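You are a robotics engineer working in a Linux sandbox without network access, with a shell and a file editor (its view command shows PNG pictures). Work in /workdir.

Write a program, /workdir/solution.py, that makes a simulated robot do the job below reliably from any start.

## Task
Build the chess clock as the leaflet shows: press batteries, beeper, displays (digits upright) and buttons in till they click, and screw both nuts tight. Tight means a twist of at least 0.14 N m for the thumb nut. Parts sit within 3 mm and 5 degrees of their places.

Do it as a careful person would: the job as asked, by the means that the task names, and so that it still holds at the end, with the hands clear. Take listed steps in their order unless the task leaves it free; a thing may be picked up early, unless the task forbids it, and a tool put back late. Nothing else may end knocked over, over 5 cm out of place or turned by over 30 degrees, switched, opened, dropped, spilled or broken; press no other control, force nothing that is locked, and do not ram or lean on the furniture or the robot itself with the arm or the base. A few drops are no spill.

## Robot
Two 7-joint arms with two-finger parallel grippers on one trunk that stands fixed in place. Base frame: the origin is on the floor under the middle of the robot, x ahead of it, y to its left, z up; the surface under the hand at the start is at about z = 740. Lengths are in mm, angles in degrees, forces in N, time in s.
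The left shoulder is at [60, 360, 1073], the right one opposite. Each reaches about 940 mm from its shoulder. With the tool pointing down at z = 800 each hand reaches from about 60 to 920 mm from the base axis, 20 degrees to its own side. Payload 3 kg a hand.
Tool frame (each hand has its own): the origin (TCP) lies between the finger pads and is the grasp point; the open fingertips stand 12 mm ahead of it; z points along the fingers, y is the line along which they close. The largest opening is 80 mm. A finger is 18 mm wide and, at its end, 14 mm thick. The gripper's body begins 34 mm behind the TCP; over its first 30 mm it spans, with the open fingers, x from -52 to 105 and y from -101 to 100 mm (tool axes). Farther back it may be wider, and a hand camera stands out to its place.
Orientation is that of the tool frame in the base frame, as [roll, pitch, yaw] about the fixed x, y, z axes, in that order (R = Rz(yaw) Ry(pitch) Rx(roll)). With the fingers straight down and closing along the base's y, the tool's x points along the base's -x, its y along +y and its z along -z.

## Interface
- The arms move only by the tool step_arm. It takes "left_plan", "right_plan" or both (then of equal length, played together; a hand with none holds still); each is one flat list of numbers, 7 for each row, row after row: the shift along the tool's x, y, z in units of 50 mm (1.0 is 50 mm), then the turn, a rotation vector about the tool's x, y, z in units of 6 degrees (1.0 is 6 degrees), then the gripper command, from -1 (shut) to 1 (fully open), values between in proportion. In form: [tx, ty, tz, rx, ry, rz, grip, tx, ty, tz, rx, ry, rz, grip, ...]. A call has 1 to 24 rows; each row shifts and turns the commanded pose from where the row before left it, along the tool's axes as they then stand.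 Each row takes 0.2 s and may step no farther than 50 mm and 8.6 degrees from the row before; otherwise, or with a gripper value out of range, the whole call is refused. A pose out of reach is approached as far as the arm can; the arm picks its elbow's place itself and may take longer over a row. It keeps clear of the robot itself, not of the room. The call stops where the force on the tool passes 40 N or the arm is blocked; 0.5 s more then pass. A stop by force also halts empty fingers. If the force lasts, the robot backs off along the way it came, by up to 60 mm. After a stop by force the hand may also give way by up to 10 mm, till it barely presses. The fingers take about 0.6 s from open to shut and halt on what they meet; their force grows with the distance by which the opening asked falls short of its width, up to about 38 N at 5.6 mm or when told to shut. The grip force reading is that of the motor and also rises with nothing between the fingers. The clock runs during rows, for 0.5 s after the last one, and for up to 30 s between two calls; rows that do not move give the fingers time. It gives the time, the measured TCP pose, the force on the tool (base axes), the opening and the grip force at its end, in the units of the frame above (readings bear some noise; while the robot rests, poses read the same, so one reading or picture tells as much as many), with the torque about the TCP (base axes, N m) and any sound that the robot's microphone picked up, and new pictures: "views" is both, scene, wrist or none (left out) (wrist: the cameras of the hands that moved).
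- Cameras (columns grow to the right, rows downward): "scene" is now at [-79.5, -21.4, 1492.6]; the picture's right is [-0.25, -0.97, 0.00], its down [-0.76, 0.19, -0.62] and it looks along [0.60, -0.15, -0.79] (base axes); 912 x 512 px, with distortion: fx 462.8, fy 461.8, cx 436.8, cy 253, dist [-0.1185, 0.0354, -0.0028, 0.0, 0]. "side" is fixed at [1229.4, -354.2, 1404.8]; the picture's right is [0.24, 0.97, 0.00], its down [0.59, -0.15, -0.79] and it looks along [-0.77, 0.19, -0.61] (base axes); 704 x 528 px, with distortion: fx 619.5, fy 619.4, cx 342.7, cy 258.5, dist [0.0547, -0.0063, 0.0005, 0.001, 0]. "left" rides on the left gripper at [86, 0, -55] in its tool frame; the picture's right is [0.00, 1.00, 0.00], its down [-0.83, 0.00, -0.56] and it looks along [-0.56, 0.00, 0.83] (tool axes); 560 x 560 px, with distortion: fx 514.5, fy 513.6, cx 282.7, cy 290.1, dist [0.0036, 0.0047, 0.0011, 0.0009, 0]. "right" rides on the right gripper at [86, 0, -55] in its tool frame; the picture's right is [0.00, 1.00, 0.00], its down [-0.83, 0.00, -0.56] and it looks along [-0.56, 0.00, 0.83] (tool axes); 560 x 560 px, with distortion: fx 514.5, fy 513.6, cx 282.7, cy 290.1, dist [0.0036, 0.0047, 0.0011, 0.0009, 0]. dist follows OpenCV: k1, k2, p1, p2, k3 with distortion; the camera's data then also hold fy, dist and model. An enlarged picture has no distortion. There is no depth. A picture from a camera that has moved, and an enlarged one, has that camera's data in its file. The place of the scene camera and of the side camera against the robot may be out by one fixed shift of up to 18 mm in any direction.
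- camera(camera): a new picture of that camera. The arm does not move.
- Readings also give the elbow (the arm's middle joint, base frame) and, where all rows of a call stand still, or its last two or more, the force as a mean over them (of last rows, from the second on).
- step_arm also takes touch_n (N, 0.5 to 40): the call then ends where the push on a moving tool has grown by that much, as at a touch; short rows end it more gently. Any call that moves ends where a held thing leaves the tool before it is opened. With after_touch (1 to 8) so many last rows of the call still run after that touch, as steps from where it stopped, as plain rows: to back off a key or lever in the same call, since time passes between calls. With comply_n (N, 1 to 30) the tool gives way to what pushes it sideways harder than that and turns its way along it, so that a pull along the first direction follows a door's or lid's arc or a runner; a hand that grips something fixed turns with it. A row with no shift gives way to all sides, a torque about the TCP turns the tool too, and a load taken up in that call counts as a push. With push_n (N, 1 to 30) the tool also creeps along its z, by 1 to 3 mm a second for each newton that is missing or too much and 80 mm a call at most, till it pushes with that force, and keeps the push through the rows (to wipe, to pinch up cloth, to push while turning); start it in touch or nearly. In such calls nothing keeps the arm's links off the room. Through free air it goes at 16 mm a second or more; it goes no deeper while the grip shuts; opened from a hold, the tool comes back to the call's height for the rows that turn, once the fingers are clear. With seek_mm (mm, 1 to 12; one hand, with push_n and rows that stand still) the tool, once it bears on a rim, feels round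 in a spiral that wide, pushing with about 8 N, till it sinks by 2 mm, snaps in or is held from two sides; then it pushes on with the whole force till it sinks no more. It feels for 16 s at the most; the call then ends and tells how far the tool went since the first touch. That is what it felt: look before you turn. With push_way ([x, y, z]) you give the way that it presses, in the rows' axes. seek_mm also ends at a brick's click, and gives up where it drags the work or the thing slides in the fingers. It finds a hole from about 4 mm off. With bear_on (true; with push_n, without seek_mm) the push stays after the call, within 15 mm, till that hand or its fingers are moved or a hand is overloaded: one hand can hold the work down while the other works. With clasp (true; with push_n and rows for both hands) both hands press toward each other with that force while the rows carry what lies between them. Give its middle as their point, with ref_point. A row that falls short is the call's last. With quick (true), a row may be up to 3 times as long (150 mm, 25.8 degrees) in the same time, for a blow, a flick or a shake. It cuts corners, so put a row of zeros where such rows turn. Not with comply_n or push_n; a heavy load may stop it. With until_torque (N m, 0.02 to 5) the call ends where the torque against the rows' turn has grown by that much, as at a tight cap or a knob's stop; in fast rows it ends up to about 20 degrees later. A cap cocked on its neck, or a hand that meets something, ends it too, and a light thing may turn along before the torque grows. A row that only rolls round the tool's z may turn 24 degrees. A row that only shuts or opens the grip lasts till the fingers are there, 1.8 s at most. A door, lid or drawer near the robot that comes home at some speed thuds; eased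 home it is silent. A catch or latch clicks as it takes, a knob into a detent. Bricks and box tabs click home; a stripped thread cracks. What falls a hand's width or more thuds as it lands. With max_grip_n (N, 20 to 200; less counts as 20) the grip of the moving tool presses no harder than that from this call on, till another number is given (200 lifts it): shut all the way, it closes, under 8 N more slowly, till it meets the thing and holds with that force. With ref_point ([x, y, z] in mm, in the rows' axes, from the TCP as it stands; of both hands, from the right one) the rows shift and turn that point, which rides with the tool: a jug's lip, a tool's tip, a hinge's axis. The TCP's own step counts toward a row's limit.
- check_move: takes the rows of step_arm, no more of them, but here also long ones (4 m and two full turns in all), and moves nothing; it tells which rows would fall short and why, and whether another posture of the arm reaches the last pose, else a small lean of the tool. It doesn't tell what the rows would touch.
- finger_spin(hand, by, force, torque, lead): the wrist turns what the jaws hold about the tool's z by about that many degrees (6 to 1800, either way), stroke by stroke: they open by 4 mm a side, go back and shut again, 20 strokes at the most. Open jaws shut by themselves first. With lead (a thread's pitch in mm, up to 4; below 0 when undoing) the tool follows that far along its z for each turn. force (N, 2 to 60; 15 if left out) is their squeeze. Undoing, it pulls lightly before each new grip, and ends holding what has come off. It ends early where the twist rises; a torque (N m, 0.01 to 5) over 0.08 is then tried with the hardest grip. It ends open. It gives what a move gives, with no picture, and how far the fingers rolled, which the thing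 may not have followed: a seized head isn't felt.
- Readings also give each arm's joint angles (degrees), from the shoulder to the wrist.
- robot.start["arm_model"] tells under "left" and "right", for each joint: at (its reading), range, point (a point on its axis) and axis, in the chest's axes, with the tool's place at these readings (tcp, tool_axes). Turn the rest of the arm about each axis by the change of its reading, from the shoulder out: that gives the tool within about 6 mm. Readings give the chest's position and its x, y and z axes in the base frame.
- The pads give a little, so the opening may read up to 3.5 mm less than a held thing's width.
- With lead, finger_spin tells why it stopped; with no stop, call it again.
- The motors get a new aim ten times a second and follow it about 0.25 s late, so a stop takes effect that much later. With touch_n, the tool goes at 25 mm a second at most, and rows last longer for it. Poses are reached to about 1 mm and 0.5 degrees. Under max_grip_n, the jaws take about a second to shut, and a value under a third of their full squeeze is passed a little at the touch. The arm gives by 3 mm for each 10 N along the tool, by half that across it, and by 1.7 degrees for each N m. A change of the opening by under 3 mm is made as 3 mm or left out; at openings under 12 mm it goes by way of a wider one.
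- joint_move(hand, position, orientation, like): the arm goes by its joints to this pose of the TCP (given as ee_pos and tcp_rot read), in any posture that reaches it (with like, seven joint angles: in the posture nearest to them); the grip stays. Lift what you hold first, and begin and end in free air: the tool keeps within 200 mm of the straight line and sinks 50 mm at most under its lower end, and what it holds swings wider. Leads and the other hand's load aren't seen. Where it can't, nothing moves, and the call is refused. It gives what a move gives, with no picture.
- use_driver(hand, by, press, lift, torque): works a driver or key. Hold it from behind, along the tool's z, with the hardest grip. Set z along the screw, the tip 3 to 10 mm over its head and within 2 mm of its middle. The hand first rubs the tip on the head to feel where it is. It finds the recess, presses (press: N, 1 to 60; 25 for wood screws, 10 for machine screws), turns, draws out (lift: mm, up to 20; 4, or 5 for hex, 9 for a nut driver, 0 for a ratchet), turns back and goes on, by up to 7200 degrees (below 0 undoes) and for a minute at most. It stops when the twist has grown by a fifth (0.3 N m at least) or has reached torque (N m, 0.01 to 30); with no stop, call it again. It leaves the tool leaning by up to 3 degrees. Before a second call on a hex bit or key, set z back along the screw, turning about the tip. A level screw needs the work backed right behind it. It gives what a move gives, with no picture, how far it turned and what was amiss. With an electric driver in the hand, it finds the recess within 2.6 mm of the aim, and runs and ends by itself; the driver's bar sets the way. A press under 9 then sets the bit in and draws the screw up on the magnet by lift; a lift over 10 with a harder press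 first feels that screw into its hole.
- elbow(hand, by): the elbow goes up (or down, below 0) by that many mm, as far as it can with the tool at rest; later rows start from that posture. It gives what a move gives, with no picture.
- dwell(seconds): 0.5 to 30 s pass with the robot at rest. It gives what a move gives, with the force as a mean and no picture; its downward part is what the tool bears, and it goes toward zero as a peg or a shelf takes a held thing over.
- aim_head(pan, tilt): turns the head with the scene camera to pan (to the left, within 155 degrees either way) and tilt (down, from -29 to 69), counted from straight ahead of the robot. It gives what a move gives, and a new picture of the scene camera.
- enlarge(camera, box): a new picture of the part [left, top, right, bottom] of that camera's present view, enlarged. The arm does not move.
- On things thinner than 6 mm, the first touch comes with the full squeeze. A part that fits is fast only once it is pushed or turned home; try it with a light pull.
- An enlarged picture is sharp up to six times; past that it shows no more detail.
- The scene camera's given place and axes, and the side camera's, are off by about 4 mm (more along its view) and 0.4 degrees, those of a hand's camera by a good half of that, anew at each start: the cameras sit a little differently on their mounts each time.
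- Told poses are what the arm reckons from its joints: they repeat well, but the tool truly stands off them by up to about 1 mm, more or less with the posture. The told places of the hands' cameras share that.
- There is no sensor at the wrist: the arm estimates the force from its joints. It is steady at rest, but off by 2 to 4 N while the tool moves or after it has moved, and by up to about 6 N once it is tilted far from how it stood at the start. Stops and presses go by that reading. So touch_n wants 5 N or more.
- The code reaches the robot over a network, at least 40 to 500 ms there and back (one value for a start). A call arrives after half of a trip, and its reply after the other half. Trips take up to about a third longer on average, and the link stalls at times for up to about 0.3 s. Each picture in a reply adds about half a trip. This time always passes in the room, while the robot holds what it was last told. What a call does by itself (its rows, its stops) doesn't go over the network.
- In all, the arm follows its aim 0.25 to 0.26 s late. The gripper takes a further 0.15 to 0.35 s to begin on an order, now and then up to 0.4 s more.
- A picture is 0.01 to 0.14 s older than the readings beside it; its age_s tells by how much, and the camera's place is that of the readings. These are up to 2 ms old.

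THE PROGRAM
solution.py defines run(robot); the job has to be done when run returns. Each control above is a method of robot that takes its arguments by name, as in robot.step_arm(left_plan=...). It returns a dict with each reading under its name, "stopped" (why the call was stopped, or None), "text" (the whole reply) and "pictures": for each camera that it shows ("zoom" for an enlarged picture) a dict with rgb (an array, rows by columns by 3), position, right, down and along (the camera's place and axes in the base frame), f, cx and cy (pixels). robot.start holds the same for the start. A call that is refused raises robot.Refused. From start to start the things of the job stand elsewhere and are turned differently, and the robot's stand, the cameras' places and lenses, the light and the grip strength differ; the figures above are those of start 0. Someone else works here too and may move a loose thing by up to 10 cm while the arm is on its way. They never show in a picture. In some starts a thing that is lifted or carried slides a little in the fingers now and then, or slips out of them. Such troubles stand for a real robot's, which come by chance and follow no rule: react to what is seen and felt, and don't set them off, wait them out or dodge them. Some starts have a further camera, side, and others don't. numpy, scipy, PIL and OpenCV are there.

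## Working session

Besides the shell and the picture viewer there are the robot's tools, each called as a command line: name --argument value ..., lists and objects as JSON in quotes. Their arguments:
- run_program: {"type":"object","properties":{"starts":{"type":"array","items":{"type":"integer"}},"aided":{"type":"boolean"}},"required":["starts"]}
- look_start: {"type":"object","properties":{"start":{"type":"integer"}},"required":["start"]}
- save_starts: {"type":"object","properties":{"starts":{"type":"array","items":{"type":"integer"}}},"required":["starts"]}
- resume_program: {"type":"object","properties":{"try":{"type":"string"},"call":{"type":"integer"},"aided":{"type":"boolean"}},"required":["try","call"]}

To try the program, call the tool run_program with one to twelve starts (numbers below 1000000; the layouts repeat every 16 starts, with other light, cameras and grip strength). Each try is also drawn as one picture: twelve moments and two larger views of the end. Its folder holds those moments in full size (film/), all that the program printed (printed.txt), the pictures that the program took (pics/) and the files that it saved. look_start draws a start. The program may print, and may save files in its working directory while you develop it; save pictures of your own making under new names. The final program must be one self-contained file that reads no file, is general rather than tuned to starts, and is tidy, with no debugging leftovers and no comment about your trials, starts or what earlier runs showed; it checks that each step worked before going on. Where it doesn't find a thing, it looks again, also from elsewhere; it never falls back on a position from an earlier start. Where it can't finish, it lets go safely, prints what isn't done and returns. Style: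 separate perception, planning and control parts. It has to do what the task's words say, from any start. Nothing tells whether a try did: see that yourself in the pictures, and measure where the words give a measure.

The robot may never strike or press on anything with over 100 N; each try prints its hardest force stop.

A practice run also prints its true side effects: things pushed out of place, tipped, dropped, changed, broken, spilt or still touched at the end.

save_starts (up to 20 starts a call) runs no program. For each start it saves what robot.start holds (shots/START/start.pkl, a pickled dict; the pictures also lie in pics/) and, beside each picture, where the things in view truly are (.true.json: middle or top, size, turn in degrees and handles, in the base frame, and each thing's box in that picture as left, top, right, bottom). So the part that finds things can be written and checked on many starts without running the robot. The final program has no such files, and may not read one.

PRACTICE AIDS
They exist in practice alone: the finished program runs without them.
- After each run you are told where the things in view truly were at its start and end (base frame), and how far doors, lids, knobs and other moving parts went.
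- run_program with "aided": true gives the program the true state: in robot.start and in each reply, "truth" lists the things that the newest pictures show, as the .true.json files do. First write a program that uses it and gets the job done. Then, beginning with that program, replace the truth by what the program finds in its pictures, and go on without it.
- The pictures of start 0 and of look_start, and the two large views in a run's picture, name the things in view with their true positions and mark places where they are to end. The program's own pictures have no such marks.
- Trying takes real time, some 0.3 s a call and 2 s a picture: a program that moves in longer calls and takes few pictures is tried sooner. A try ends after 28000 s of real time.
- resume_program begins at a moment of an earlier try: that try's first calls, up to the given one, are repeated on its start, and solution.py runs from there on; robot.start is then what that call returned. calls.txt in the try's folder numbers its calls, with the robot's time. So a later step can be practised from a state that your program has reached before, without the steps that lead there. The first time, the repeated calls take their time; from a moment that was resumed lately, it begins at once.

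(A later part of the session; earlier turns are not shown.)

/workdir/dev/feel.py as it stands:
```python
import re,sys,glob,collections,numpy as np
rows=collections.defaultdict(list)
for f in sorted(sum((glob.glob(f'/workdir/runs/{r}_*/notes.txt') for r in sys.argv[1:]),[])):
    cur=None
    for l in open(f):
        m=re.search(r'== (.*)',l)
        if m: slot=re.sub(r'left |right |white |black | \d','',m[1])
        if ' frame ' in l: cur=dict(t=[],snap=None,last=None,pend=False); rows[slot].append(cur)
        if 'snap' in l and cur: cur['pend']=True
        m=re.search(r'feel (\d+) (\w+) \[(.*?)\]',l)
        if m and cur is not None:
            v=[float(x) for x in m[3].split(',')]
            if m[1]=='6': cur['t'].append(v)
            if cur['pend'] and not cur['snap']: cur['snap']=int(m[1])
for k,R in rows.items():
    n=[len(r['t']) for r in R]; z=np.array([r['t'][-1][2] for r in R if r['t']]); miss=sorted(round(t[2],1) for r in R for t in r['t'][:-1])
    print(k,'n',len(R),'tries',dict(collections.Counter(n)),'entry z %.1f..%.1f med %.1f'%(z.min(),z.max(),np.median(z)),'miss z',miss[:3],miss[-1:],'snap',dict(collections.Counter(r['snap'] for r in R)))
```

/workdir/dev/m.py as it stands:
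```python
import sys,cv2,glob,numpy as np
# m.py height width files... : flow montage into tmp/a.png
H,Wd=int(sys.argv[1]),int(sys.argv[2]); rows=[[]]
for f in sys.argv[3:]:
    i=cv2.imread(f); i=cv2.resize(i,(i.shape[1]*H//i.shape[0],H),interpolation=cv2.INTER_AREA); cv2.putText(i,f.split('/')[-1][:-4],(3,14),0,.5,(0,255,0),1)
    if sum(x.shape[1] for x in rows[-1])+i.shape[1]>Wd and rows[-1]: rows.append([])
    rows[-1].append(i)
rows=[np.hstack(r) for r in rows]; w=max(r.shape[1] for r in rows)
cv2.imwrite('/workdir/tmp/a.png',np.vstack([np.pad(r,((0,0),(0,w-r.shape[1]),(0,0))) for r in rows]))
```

```bash
cd /workdir; cat src/60_control.py
```

```text
# ======================================================================================
# Control: the arms and their cameras
# ======================================================================================


class Setback(Exception):
    """A step did not work out; it may be tried again."""


class Link:
    """Calls the robot and keeps its newest readings."""

    def __init__(self, robot):
        self.robot = robot
        self.readings = dict(robot.start)
        self.clicks = 0                     # how many have been heard

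    def call(self, name, **arguments):
        try:
            reply = getattr(self.robot, name)(**arguments)
        except self.robot.Refused as refusal:
            raise Setback(f"{name} was refused: {refusal}") from None
        self.readings.update(reply)
        self.clicks += any(sound in str(reply.get("heard")) for sound in ("snap", "click"))
        return reply


class Arm:
    """One arm with its gripper and its camera."""

    ROW_SHIFT, ROW_TURN, CALL_ROWS = 45.0, 8.0, 24
    CAMERA = Pose([86, 0, -55], turn([0, -34.22, 0]) @ turn([0, 0, 90]))      # in the tool frame, as built

    def __init__(self, link, name):
        self.link, self.name = link, name
        start = link.readings
        chest = Pose(start["chest position"], np.array(start["chest axes"], float).T)
        self.kinematics = Kinematics(start["arm_model"][name], chest)
        self.side = 1.0 if name == "left" else -1.0
        self.drift = np.zeros(3)            # from the told TCP to the one that goes with the camera's told place
        self.aim = self.pose                # the commanded pose, from which rows are counted
        self.opening = min(self.width, 80.0)
        self.lens = View(start["pictures"][name])
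        self.correction, self.calibrated, self.palette = Pose(), False, None
        self.load = None

    def reading(self, what):
        return self.link.readings[f"{self.name}_{what}"]

    @property
    def pose(self):
        rot = Rotation.from_euler("xyz", self.reading("tcp_rot"), degrees=True).as_matrix()
        return Pose(self.reading("ee_pos") + self.drift, rot)

    @property
    def joints(self):
        return np.array(self.reading("joint angles"), float)

    @property
    def width(self):
        return float(self.reading("grip_width"))

    @property
    def force(self):
        return np.array(self.reading("contact_force"), float)

    @property
    def lag(self):
        """How far the tool is from its aim, in mm and degrees together."""
        return float(np.linalg.norm(self.aim.offset_from(self.pose)))

    @property
    def mount(self):
        """The camera's pose in the tool frame."""
        return self.CAMERA @ self.correction

    def command(self, name, aim, **arguments):
        """A call that is to take the tool to the aim; returns why it was stopped, if it was."""
        stopped = self.link.call(name, **arguments)["stopped"] or ""
        self.aim = self.pose if stopped or aim is None else aim
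        if "left the tool" in stopped:
            self.load = None
        return stopped

    def expect(self, stopped, reason=None):
        """Any stop is a setback, but for one with that reason; tells whether there was one."""
        if stopped and not (reason and reason in stopped):
            raise Setback(f"the {self.name} arm was stopped: {stopped}")
        return bool(stopped)

    def play(self, poses, **options):
        """Sends one row for each pose; returns why they were stopped, if they were."""
        for first in range(0, len(poses), self.CALL_ROWS):
            part, plan = poses[first:first + self.CALL_ROWS], []
            for last, pose in zip([self.aim, *part], part):
                step = last.inverse() @ pose
                plan += [float(value) for value in (*step.p / 50, *turn_of(step.R) / 6, self.opening / 40 - 1)]
            stopped = self.command("step_arm", part[-1], **{f"{self.name}_plan": plan}, **options)
            if stopped:
                return stopped
        return ""

    def rows_along(self, poses, shift=ROW_SHIFT):
        """Poses one row apart that lead from the present aim through the given ones."""
        rows, last = [], self.aim
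        for pose in poses:
            step = pose.offset_from(last)
            count = int(max(np.linalg.norm(step[:3]) / shift, np.linalg.norm(step[3:]) / self.ROW_TURN)) + 1
            rows += [last.towards(pose, (index + 1) / count) for index in range(count)]
            last = pose
        return rows

    def move(self, *poses, shift=ROW_SHIFT, leeway=7.0):
        """Straight moves through free air; the aim is then drawn towards where the tool is."""
        self.expect(self.play(self.rows_along(poses, shift)))
        lag = self.lag
        self.aim = self.aim.towards(self.pose, 0.6 if lag < 7 else 1.0)
        if lag > leeway:
            raise Setback(f"the {self.name} arm fell short of its aim")

    def glide(self, pose, way):
        """Comes to a pose slowly and along a direction, which leaves the least error in the joints."""
        self.move(pose.shifted(-12 * way), shift=15)
        self.move(pose.shifted(-5 * way), shift=1.2)
        self.move(pose, shift=1.0)

    def feel(self, shift, force, pace=2.0):
        """Moves by that shift, or till the push has grown by that force; tells whether it has."""
        start, way = self.aim, unit(shift)
        touched = self.expect(self.play(self.rows_along([start.shifted(shift)], pace), touch_n=force), "row's line")
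        if touched:
            self.aim = start.shifted(way * ((self.pose.p - start.p) @ way))
        return touched

    def height_over(self, pose):
        return float(self.pose.p[2] - pose.p[2])

    def swing(self, pose, joints):
        """A move by the joints into the given posture."""
        angles = Rotation.from_matrix(pose.R).as_euler("xyz", degrees=True)
        self.expect(self.command("joint_move", pose, hand=self.name, position=(pose.p - self.drift).tolist(),
                                 orientation=angles.tolist(), like=joints.tolist()))

    def set_opening(self, opening):
        self.opening = float(np.clip(opening, 0, 80))
        self.play([self.aim])

    def screens(self, pose):
        """What hides things from the hand camera."""
        held = [(self.load.kind.shape, pose @ self.load.pose)] if self.load else []
        return [(fingers_shape(round(self.width)), pose), *held]

    def preview(self, pose):
        """The hand camera's view, but for its picture, with the tool at that pose."""
        self.lens.camera, self.lens.screens = pose @ self.mount, self.screens(pose)
        return self.lens

    def photograph(self, points=None, margin=0.0):
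        """A picture of the hand camera, enlarged to the given points and margin (mm) round them."""
        box = None if points is None else zoom_box(self.preview(self.pose), np.atleast_2d(points), margin)
        if box is None:
            picture = self.link.call("camera", camera=self.name)["pictures"][self.name]
        else:
            picture = self.link.call("enlarge", camera=self.name, box=box)["pictures"]["zoom"]
        view = View(picture, self.correction, self.palette)
        change = (view.told @ self.CAMERA.inverse()).p - self.pose.p
        self.drift, self.aim = self.drift + change, self.aim.shifted(change)
        view.screens, self.palette = self.screens(self.pose), view.palette
        return view


def zoom_box(view, points, margin):
    """A box of the view's own proportions round the points; None if it is nearly the whole view."""
    pixels = view.project(points)
    spare = margin * view.scale(points.mean(0))
    low = np.clip(pixels.min(0) - spare, 0, view.size)
    high = np.clip(pixels.max(0) + spare, 0, view.size)
    share = max(((high - low) / view.size).max(), 1 / 5)
    if share > 0.88:
        return None
    half = view.size * share / 2
    middle = np.clip((low + high) / 2, half, view.size - half)
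    return [int(round(v)) for v in (*(middle - half), *(middle + half))]


class Crew:
    """Both arms, moved so that they keep clear of each other and of what is on the table."""

    def __init__(self, link):
        self.link = link
        self.arms = [Arm(link, name) for name in ("left", "right")]
        self.world = World(self.arms)

    def planner(self, lenient=False):
        return Planner(self.world, self.arms, lenient)

    def travel(self, arm, goal, alone=True, leeway=7.0):
        """Takes the hand up, across and down to a pose; the other arm makes way first.

        A load is carried slowly, and swung into another posture only if the arm is in a strait.
        """
        if alone:
            self.park(self.planner().other(arm))
        joints = arm.kinematics.posture(goal)
        if joints is None:
            raise Setback(f"the {arm.name} arm cannot reach its goal")
        *way, above, goal = self.planner().route(arm, goal, joints)
        shift = 20 if arm.load else arm.ROW_SHIFT
        arm.move(*way, shift=shift, leeway=np.inf)
        high = way[-1].lifted(50)
        wanted = arm.kinematics.settle(high, joints)
        if wanted is not None and (arm.lag > 5 or np.abs(arm.joints - wanted).max() > (70 if arm.load else 30)):
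            arm.aim = arm.pose
            arm.move(arm.pose.lifted(50), leeway=np.inf)
            arm.swing(high, wanted)
        arm.move(above, goal, shift=shift, leeway=leeway)

    def bring_over(self, point, opening, height):
        """Brings a hand, fingers down, to a height over a point in the clock; returns its arm."""
        choice = self.planner().upright_at(point, opening, self.world.clock.pose.yaw)
        if choice is None:
            raise Setback("neither hand can get at the clock")
        choice.arm.opening = opening
        self.travel(choice.arm, choice.pose.lifted(height))
        return choice.arm

    def park(self, *arms):
        for arm in arms:
            rest = Pose([430, arm.side * 550 - 50, TABLE_Z + 260], tool_axes(0))
            if np.linalg.norm(rest.offset_from(arm.pose)) > 10:
                self.travel(arm, rest, alone=False, leeway=50)
```

```bash
cd /workdir; grep -h "rolled" runs/040_start43/notes.txt runs/040_start1010/notes.txt | cut -c1-520
```

```text
[676] [628.0, 8.3, 802.9]     ['fingers rolled: 1030.0', 'strokes: 7']
[691] [628.8, 7.6, 800.6]     ['fingers rolled: 990.0', 'strokes: 7']
[700] [629.4, 7.7, 802.5]     ['fingers rolled: 181.0', 'strokes: 4', 'stopped: the twist at the wrist rose to the torque asked for']
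[794] [485.6, 20.9, 806.2]     ['fingers rolled: 1080.0', 'strokes: 7']
[809] [484.5, 20.8, 801.0]     ['fingers rolled: 990.0', 'strokes: 7']
[819] [484.6, 20.9, 802.7]     ['fingers rolled: 274.0', 'strokes: 4', 'stopped: the twist at the wrist rose to the torque asked for']
[791] [535.0, 48.4, 803.6]     ['fingers rolled: 1080.0', 'strokes: 7']
[808] [529.8, 49.6, 802.2]     ['fingers rolled: 1070.0', 'strokes: 7']
[819] [529.2, 49.7, 801.6]     ['fingers rolled: 367.0', 'strokes: 5', 'stopped: the twist at the wrist rose to the torque asked for']
[877] [527.2, 50.1, 804.1]     ['fingers rolled: 566.0', 'strokes: 9', 'stopped: the twist at the wrist rose to the torque asked for']
[942] [532.5, -98.5, 803.1]     ['fingers rolled: 1080.0', 'strokes: 7']
[958] [531.3, -99.8, 800.8]     ['fingers rolled: 1080.0', 'strokes: 7']
[967] [531.5, -100.7, 802.7]     ['fingers rolled: 761.0', 'strokes: 7']
[976] [530.0, -102.5, 802.7]     ['fingers rolled: 1010.0', 'strokes: 7']
[986] [529.5, -102.8, 802.1]     ['fingers rolled: 441.0', 'strokes: 6', 'stopped: the twist at the wrist rose to the torque asked for']
[1044] [528.6, -102.7, 804.2]     ['fingers rolled: 920.0', 'strokes: 6']
[1054] [529.4, -103.9, 803.4]     ['fingers rolled: 738.0', 'strokes: 6', 'stopped: the twist at the wrist rose to the torque asked for']
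```

```bash
cd /workdir; ls runs/040_start1010 | head -20; ls runs/040_start1010/film; cat runs/040_start1010/printed.txt | tail; ls runs/040_start1010/*.json runs/040_start1010/*.txt 2>/dev/null
```

```text
calls.txt
d0017_survey.pkl
d0033_survey.pkl
d0040_m.pkl
d0052_h.pkl
d0066_m.pkl
d0079_h.pkl
d0094_m.pkl
d0107_h.pkl
d0122_m.pkl
d0134_h.pkl
d0153_survey.pkl
d0188_m.pkl
d0200_h.pkl
d0203_h.pkl
d0223_m.pkl
d0235_h.pkl
d0238_h.pkl
d0255_m.pkl
d0267_h.pkl
00_0s.png
01_71s.png
02_170s.png
03_264s.png
04_420s.png
05_641s.png
06_966s.png
07_1195s.png
08_1470s.png
09_1840s.png
10_2444s.png
11_2845s.png
The chess clock is built.

runs/040_start1010/calls.txt
runs/040_start1010/notes.txt
runs/040_start1010/printed.txt
```

```bash
cd /workdir; cat src/27_slots.py src/26_kinds.py; ls tmp | head -80; ls pics | head
```

```text
class Slot:
    """A part's place in the case's frame."""

    def __init__(self, name, kind, place, entry, catch, base, rot=None):
        self.name, self.kind, self.pose = name, kind, Pose(place, rot)
        self.entry = entry                  # how far above its place it first meets a guide
        self.catch = catch                  # lower than this, it has passed all the guides' rims
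        self.base = base                    # the kind of part that bears those guides
        self.top = np.r_[place[:2], self.pose(kind.shape.corners)[:, 2].max()]

    @property
    def variants(self):
        """The poses in this place that come to the same."""
        upright = self.kind.round and self.pose.tilt < 1
        step = 15 if upright else 180 if self.kind in (BATTERY, ROCKER) else 360
        return [Pose(self.pose.p, turn([0, 0, yaw]) @ self.pose.R) for yaw in range(0, 360, step)]


SIDES = (("left", -1), ("right", 1))
SLOTS = [
    Slot("beeper", BEEPER, [0, -14, 6], 4, 2.3, CASE),
    *(Slot(f"{name} battery", BATTERY, [side * 40, -14, 14.7], 13, 7.5, CASE, turn([0, 90, 0])) for name, side in SIDES),
    Slot("board", BOARD, [0, -14, 23], 26, 1.6, CASE),
    *(Slot(f"{name} display", DISPLAY, [side * 42, -2, 25], 3.5, 2.9, BOARD) for name, side in SIDES),
    *(Slot(f"button {number}", BUTTON, [x, -32, 25], 7, 4, BOARD) for number, x in enumerate((-39, -13, 13, 39), 1)),
    Slot("rocker bar", ROCKER, [0, 34, 29.8], 10, 2, CASE),
    Slot("cover", COVER, [0, 0, 26], 23, 2.3, CASE),
    *(Slot(f"{name} nut", NUT, [side * 73, -32, 41], 8, 6, CASE) for name, side in SIDES),
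    Slot("white plunger", WHITE_PLUNGER, [-50, 34, 35], 19, 4, COVER),
    Slot("black plunger", BLACK_PLUNGER, [50, 34, 35], 19, 4, COVER),
]
CLICKING = (BEEPER, BATTERY, DISPLAY, BUTTON)


TABLE_Z = 740.0
TRAY_HEIGHT = 8.0


class Kind:
    """A sort of thing: its shape, how many there are, and how it comes to rest."""

    def __init__(self, name, shape, count=1, rests=None, round_=False, sway=0.2, twin=None, face=None,
                 yaws=range(0, 360, 12)):
        self.name, self.shape, self.count = name, shape, count
        self.round = round_                 # the same at every turn about its z
        self.sway = sway                    # how far it may be tilted on a tray's ridges
        self.twin = twin                    # the turn after which it looks nearly the same
        self.colours = [colour for colour in (face, shape.colour) if colour]
        self.yaws = yaws                    # the turns at which it is looked for
        self.rests = rests or [Pose()]      # on a level surface at z = 0; the first is the usual
        low, high = shape.bounds
        self.middle, self.span = (low + high) / 2, float(np.linalg.norm(high - low))
        self.large = self.span > 150

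    def rolled(self, pose, down=-Z_AXIS):
        """The same pose; a round thing has its x down in it where it lies, and along x where it stands."""
        if not self.round:
            return pose
        towards = down if abs(pose.R[:, 2] @ down) < 0.7 else X_AXIS
        return Pose(pose.p, pose.R @ turn([0, 0, heading(towards @ pose.R)]))


def on_side(height, tip=90.0):
    """A round thing that lies with its origin at that height."""
    return Pose([0, 0, height], turn([0, tip, 0]))


def upside_down(height):
    return on_side(height, 180)


CASE = Kind("case", case_shape())
COVER = Kind("cover", cover_shape(), sway=1.0)
BOARD = Kind("board", board_shape(), sway=8.0)
ROCKER = Kind("rocker bar", rocker_shape(), rests=[Pose([0, 0, 12]), Pose([0, 0, 5])], sway=0.5)
ON_EDGE = [Pose([0, 0, 12], turn([roll, 0, 0])) for roll in (-90, 90)]
DISPLAY = Kind("display", display_shape(), 2, [Pose(), upside_down(14), *ON_EDGE], sway=8.0,
               twin=flat_pose([0, 0, 0], 180), face="glass")
BATTERY = Kind("battery", battery_shape(), 2, [on_side(7.25)], True, 6.0)
NUT = Kind("nut", nut_shape(), 2, [Pose(), on_side(9.85), upside_down(14)], True)
BUTTON = Kind("button", button_shape(), 4, [on_side(6.5), Pose(), upside_down(22)], True, 1.0, upside_down(22))
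WHITE_PLUNGER = Kind("white plunger", plunger_shape("white"), 1, [Pose(), on_side(3.8, 74), upside_down(37)], True)
BLACK_PLUNGER = Kind("black plunger", plunger_shape("black"), 1, WHITE_PLUNGER.rests, True)
BEEPER = Kind("beeper", beeper_shape(), 1, [Pose(), on_side(8), upside_down(15)], True, twin=upside_down(15))
FACING_THE_WORKER = range(-132, -47, 6)
SQUARE_TRAY = Kind("square tray", square_tray_shape(), yaws=FACING_THE_WORKER)
LONG_TRAY = Kind("long tray", long_tray_shape(), yaws=FACING_THE_WORKER)
LEAFLET = Kind("leaflet", leaflet_shape(), rests=[Pose([0, 0, 3], turn([60, 0, 0]))], yaws=FACING_THE_WORKER)

TRAYS = [SQUARE_TRAY, LONG_TRAY]
PARTS = [COVER, BOARD, ROCKER, DISPLAY, BATTERY, NUT, WHITE_PLUNGER, BUTTON, BLACK_PLUNGER, BEEPER]


a.png
an1.py
an2.py
an3.py
b.png
c1.py
cal.pkl
e1.py
e2.py
e3.py
e4.py
f16.pkl
f18.pkl
f19.pkl
f23.pkl
f24.pkl
f25.pkl
f26.pkl
f27.pkl
f28.pkl
f29.pkl
f30.pkl
first.py
flip.py
m0.png
m1.png
m1.py
m2.png
m2.py
m3.png
pix.pkl
r.py
rp
s16.png
s18.png
s19.png
s23.png
s24.png
s25.png
s26.png
s27.png
s28.png
s29.png
s30.png
src_v1
src_v2
src_v3
src_v4
src_v5
state.py
t.py
t1.py
t10.py
t11.py
t12.py
t13.py
t14.py
t15.py
t16.py
t2.py
t20.py
t21.py
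t22.py
t23.py
t3.py
t30.py
t4.py
t5.py
t6.py
t7.py
t8.py
t9.py
truth.py
worlds.pkl
```

```bash
cd /workdir; ls runs | head -8; ls runs/001_start0/pics runs/002_start0/pics | head -40
```

```text
002_start5
003_start4
004_start4
005_start6
006_start4
007_start4
008_start4
009_start16ls: cannot access 'runs/001_start0/pics': No such file or directory
ls: cannot access 'runs/002_start0/pics': No such file or directory
```

```bash
cd /workdir; ls runs/002_start5 runs/002_start5/pics | head -60; ls pics -la; ls shots | head -5; ls shots/0 shots/0/pics
```

```text
runs/002_start5:
calls.txt
film
film.png
pics
printed.txt
solution.py

runs/002_start5/pics:
000_left.json
000_left.png
000_right.json
000_right.png
000_scene.json
000_scene.png
000_side.json
000_side.png
001_zoom.json
001_zoom.png
002_zoom.json
002_zoom.png
003_zoom.json
003_zoom.png
004_zoom.json
004_zoom.png
005_zoom.json
005_zoom.png
006_zoom.json
006_zoom.png
007_zoom.json
007_zoom.png
total 8
drwxr-xr-x 2 agent agent 4096 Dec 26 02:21 .
drwxr-xr-x 9 agent agent 4096 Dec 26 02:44 ..
0
1
10
1000
1001
shots/0:
pics
start.pkl

shots/0/pics:
000_left.json
000_left.png
000_left.true.json
000_right.json
000_right.png
000_right.true.json
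000_scene.json
000_scene.png
000_scene.true.json
000_side.json
000_side.png
000_side.true.json
```

```bash
cd /workdir; python dev/m.py 700 1400 runs/002_start5/pics/00[1-4]_zoom.png; cat runs/002_start5/solution.py | head -30
```

```text
import cv2, numpy as np
def run(robot):
    r=robot.enlarge(camera='scene', box=[330,60,500,190])
    print(r['text']); print({k:v for k,v in r['pictures']['zoom'].items() if k!='rgb'}, r['pictures']['zoom']['rgb'].shape)
    for b in ([335,68,415,128],[410,68,490,128],[335,120,415,183],[410,120,490,183]):
        r=robot.enlarge(camera='scene', box=b)
    r=robot.enlarge(camera='scene', box=[395,205,485,270])
    r=robot.enlarge(camera='scene', box=[470,170,560,230])
    print(dir(robot))
```

View /workdir/tmp/a.png

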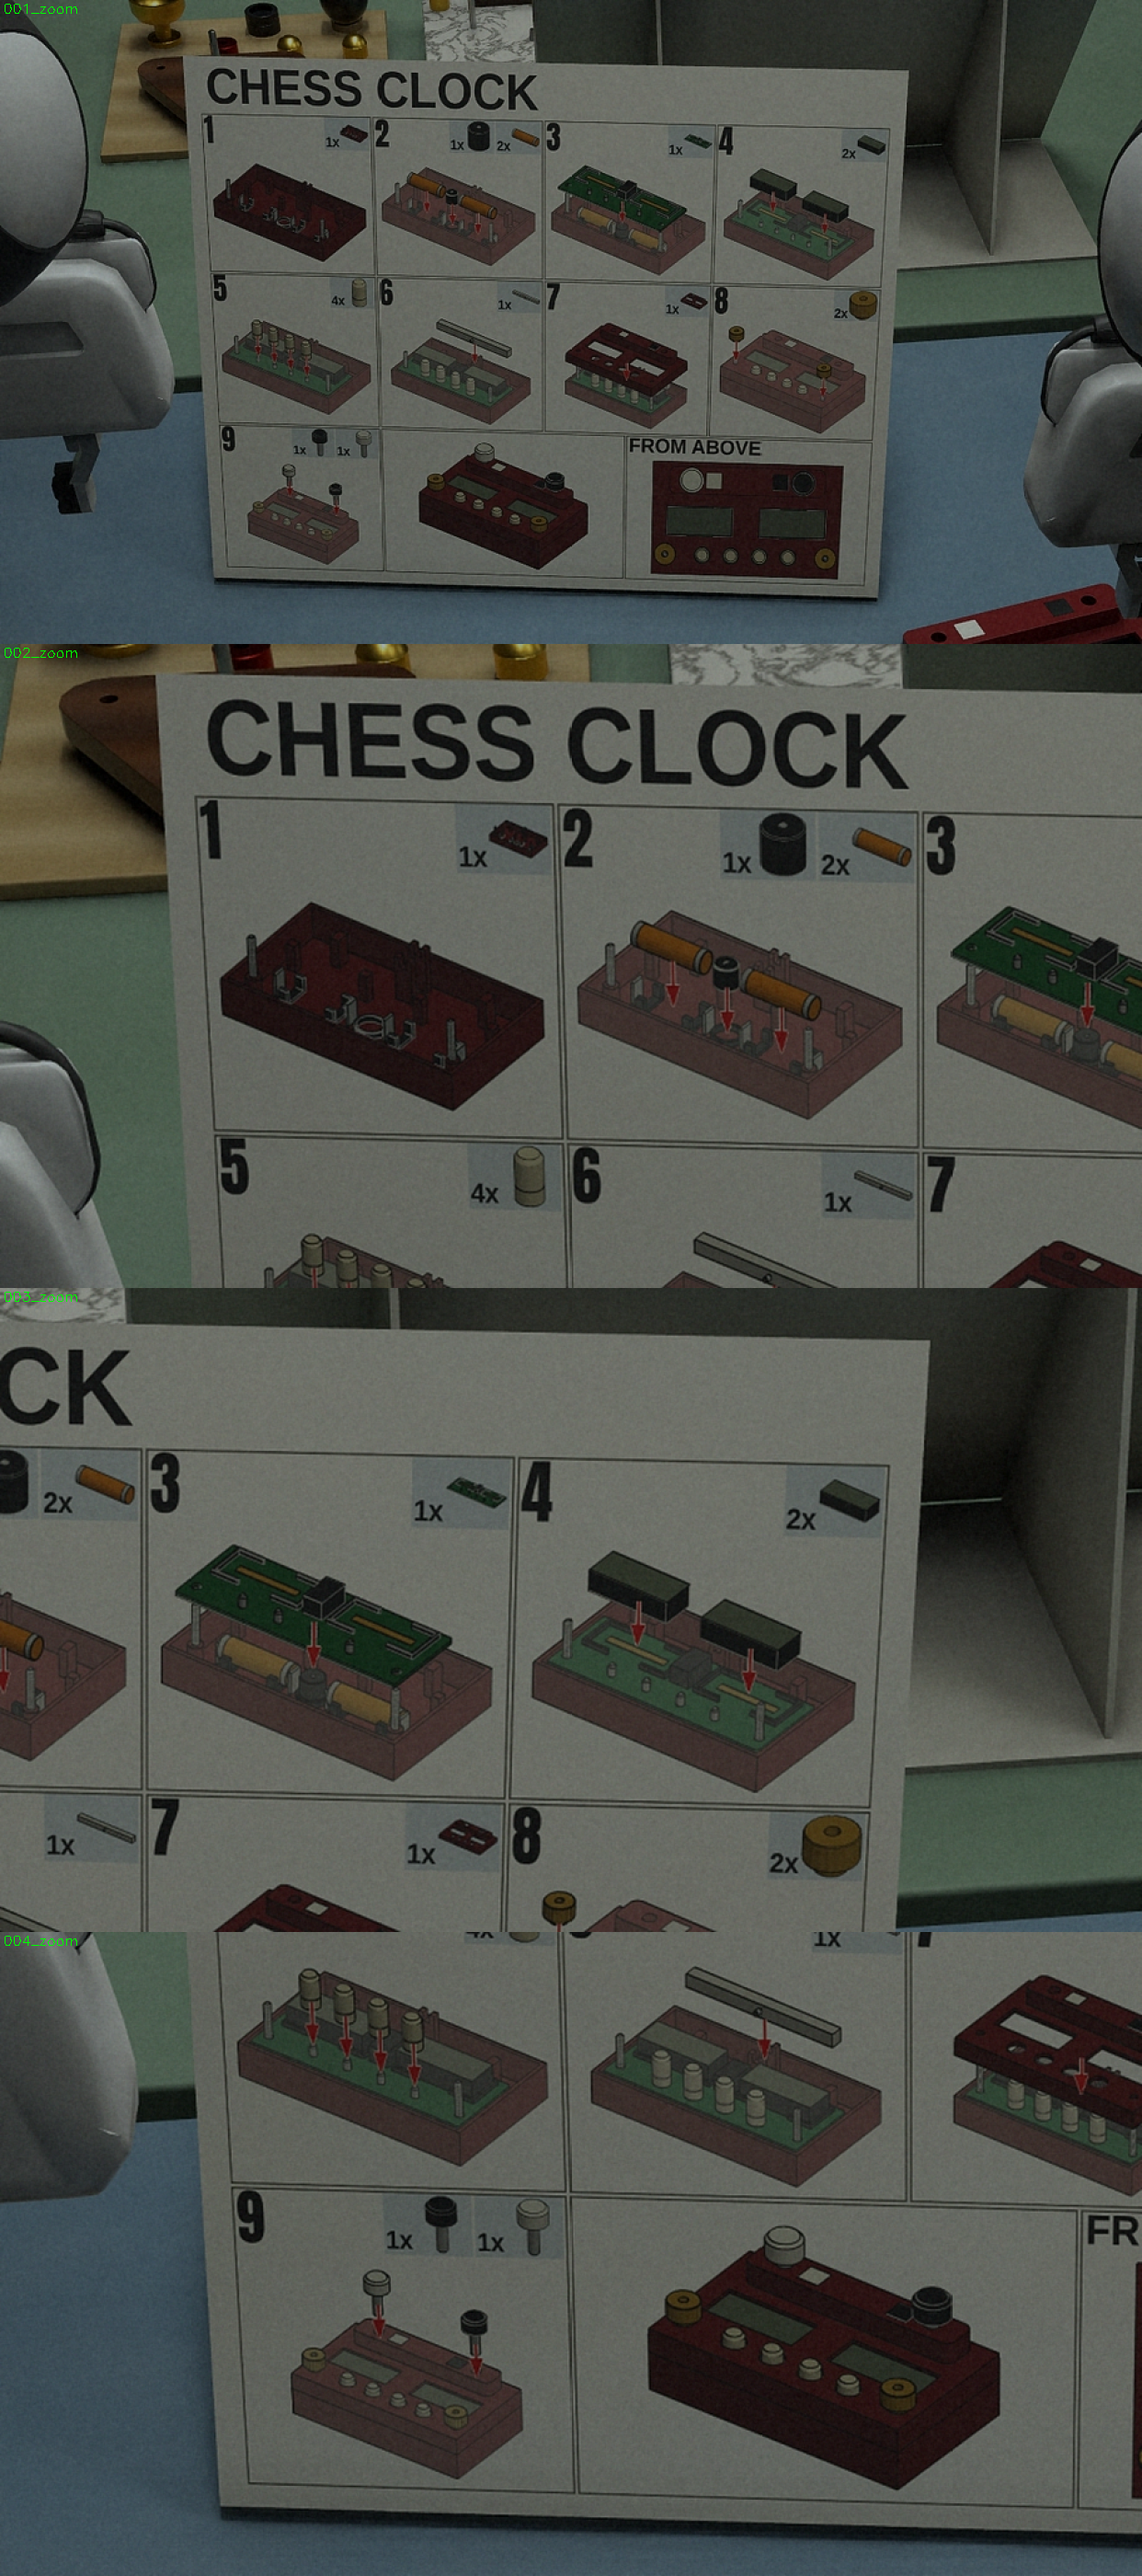

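```bash
cd /workdir; python dev/feel.py 031 032; for d in runs/040_*; do echo "## $d"; awk '/ == /{s=$3} s=="rocker" && /held|feel|frame/{print}' $d/notes.txt | cut -c1-110; done
```

```text
beeper n 16 tries {1: 7, 2: 3, 5: 1, 4: 1, 3: 2, 11: 1, 6: 1} entry z 0.1..2.1 med 0.8 miss z [2.6, 2.8, 2.8] [4.1] snap {20: 16}
battery n 32 tries {1: 17, 2: 8, 3: 6, 4: 1} entry z 2.5..7.5 med 5.0 miss z [8.2, 11.0, 11.4] [15.5] snap {12: 32}
board n 16 tries {1: 14, 2: 2} entry z -1.8..1.1 med 0.3 miss z [24.0, 25.3] [25.3] snap {None: 16}
display n 33 tries {4: 1, 1: 30, 7: 1, 2: 1} entry z -0.6..2.6 med 1.2 miss z [1.8, 2.1, 2.1] [2.6] snap {12: 1, 20: 13, 30: 4, None: 6, 28: 9}
button n 60 tries {1: 48, 2: 7, 3: 4, 4: 1} entry z -1.0..2.0 med 0.6 miss z [4.3, 4.5, 4.5] [7.4] snap {6: 41, 12: 19}
rocker bar n 16 tries {1: 8, 8: 1, 2: 3, 5: 1, 4: 1, 21: 1, 13: 1} entry z -1.2..9.7 med -0.3 miss z [3.7, 4.2, 4.7] [9.8] snap {None: 16}
cover n 15 tries {1: 13, 3: 2} entry z -0.8..0.8 med -0.1 miss z [2.5, 4.7, 9.8] [10.0] snap {None: 15}
nut n 30 tries {1: 27, 2: 2, 3: 1} entry z 3.8..5.4 med 4.5 miss z [6.5, 6.6, 6.7] [6.8] snap {None: 30}
plunger n 30 tries {1: 29, 6: 1} entry z -1.6..0.5 med -0.6 miss z [20.0, 20.1, 20.2] [20.3] snap {None: 30}
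## runs/040_start1006
[491]  held rocker bar [1.4, -0.2, 0.1, 0.0, 0.3, -0.1] sup0.70 
[494]  held rocker bar [1.5, -0.3, -0.0, -0.0, 0.9, -0.1] sup0.75 
[495]  frame [0.0, 0.0, 0.0, 0.0, 0.0, 0.0]
[499]   feel 6 False [0.2, 0.9, -1.6] F [-0.4, -1.3, 3.5] w 9.2
## runs/040_start1010
[703]  held rocker bar [0.1, -0.1, 0.1, 0.1, 0.5, -0.1] sup0.82 
[706]  held rocker bar [0.1, -0.1, 0.0, 0.0, 0.3, -0.1] sup0.83 
[707]  frame [0.0, 0.0, 0.0, 0.0, 0.0, 0.0]
[711]   feel 6 True [0.1, -0.0, 0.5] F [-1.2, -1.8, -0.4] w 9.2
## runs/040_start1032
[754]  held rocker bar [1.4, -0.4, 0.7, -0.0, -0.5, -0.0] sup0.81 
[757]  held rocker bar [1.6, -0.4, 0.2, -0.0, -0.1, 0.1] sup0.82 
[758]  frame [0.0, 0.0, 0.0, 0.0, 0.0, 0.0]
[762]   feel 6 False [-0.6, -0.4, 0.2] F [-0.3, 0.4, 5.9] w 9.0
## runs/040_start1044
[591]  held rocker bar [-0.1, -0.1, -0.4, 0.0, 1.0, 0.0] sup0.87 
[594]  held rocker bar [-0.2, -0.0, -0.5, 0.0, 0.9, 0.1] sup0.86 
[595]  frame [0.0, 0.0, 0.0, 0.0, 0.0, 0.0]
[599]   feel 6 True [-0.2, 0.0, 8.4] F [1.5, -1.2, 0.2] w 9.1
[601]   feel 6 True [-0.7, 0.4, 5.0] F [0.6, -2.4, 0.8] w 9.1
[603]   feel 6 True [-1.4, 0.7, 5.1] F [0.3, -3.2, -0.3] w 9.1
[605]   feel 6 True [0.1, 0.0, -0.8] F [0.7, -2.8, 1.5] w 9.1
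## runs/040_start1069
[575]  held rocker bar [-0.0, 0.1, -0.3, 0.0, 1.2, -0.0] sup0.69 
[578]  held rocker bar [1.3, -0.0, -1.6, 0.0, 0.7, 0.1] sup0.80 SLID
[579]  frame [0.0, 0.0, 0.0, 0.0, 0.0, 0.0]
[583]   feel 6 False [0.2, 0.5, -0.3] F [-1.5, -0.1, 7.1] w 9.3
## runs/040_start1073
[525]  held rocker bar [0.3, 0.0, -0.1, -0.1, 0.8, 0.1] sup0.87 
[528]  held rocker bar [0.3, -0.0, -0.2, 0.0, 0.8, 0.1] sup0.88 
[529]  frame [0.0, 0.0, 0.0, 0.0, 0.0, 0.0]
[533]   feel 6 True [-0.0, -0.2, 6.3] F [0.8, 0.0, 1.2] w 9.0
[535]   feel 6 True [-1.4, -0.2, 6.6] F [2.0, -1.1, 0.3] w 9.0
[537]   feel 6 True [-0.3, -1.1, 6.2] F [1.4, 0.3, 0.9] w 9.0
[539]   feel 6 True [0.1, 0.3, 5.9] F [-0.2, -0.3, 0.4] w 9.0
[541]   feel 6 True [0.8, -0.0, 0.3] F [0.1, -1.8, 1.1] w 9.0
## runs/040_start1076
[598]  held rocker bar [-0.0, 0.2, 0.2, 0.0, -0.9, 0.1] sup0.85 
[601]  held rocker bar [0.4, 0.4, -0.2, 0.1, 1.0, 0.1] sup0.80 
[602]  frame [0.0, 0.0, 0.0, 0.0, 0.0, 0.0]
[606]   feel 6 True [0.3, 0.1, 4.9] F [-1.0, -0.9, 1.4] w 9.0
[608]   feel 6 True [-0.6, 0.2, 5.6] F [0.3, 0.3, 2.0] w 9.0
[610]   feel 6 True [0.4, -0.3, 5.0] F [0.3, 0.6, 0.9] w 9.0
[612]   feel 6 True [0.4, 0.9, 5.3] F [0.1, 0.6, 1.6] w 9.0
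[614]   feel 6 True [0.7, -0.1, 5.2] F [1.3, 1.5, 1.9] w 9.0
[616]   feel 6 True [-0.3, -0.2, 5.6] F [1.1, 1.9, 1.7] w 9.0
[618]   feel 6 True [-0.8, 0.8, 8.5] F [1.6, 0.7, 0.2] w 9.0
[620]   feel 6 True [1.4, -0.5, -0.2] F [1.1, -0.2, 2.3] w 9.0
## runs/040_start37
[537]  held rocker bar [0.3, 0.1, -0.3, 0.0, 0.3, -0.0] sup0.91 
[540]  held rocker bar [0.4, -0.0, -0.3, -0.0, 0.6, 0.1] sup0.80 
[541]  frame [0.0, 0.0, 0.0, 0.0, 0.0, 0.0]
[545]   feel 6 True [-0.0, 0.4, 7.9] F [0.6, 1.3, 0.3] w 9.0
[547]   feel 6 True [-0.3, -0.0, 8.0] F [0.8, 0.5, -0.2] w 9.0
[549]   feel 6 False [-0.7, -0.9, -1.1] F [-1.0, 1.8, 3.0] w 9.0
## runs/040_start43
[586]  held rocker bar [0.9, -0.0, 0.4, 0.1, -0.6, -0.1] sup0.67 
[589]  held rocker bar [3.0, 0.1, -1.8, -0.0, 0.5, -0.0] sup0.78 SLID
[590]  frame [0.0, 0.0, 0.0, 0.0, 0.0, 0.0]
[594]   feel 6 True [0.1, -0.1, 5.3] F [-0.7, -1.2, -0.2] w 9.0
[596]   feel 6 True [-1.2, 0.0, 5.5] F [0.5, -0.1, -1.4] w 9.0
[598]   feel 6 True [-0.3, -0.9, 8.9] F [-0.9, 0.0, 0.3] w 9.0
[600]   feel 6 True [-0.2, 1.0, 5.2] F [-1.2, 0.4, -0.9] w 9.0
[602]   feel 6 True [0.7, -0.3, -0.4] F [0.3, -0.1, -0.1] w 9.0
## runs/040_start47
[551]  held rocker bar [2.1, 0.0, 5.0, -0.0, -2.4, -0.1] sup0.73 SLID
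[554]  held rocker bar [-0.0, 0.1, 0.2, -0.1, -0.4, 0.1] sup0.65 
[555]  frame [0.0, 0.0, 0.0, 0.0, 0.0, 0.0]
[559]   feel 6 True [0.3, 0.3, 3.3] F [0.1, -1.4, 0.1] w 8.8
[561]   feel 6 True [-0.9, 0.3, 4.6] F [-0.6, -3.5, 0.9] w 8.8
[563]   feel 6 True [0.4, -0.7, 5.3] F [-1.2, -2.0, 0.1] w 8.7
[565]   feel 6 False [0.6, 1.2, -3.1] F [1.1, -1.7, -1.1] w 8.7
```

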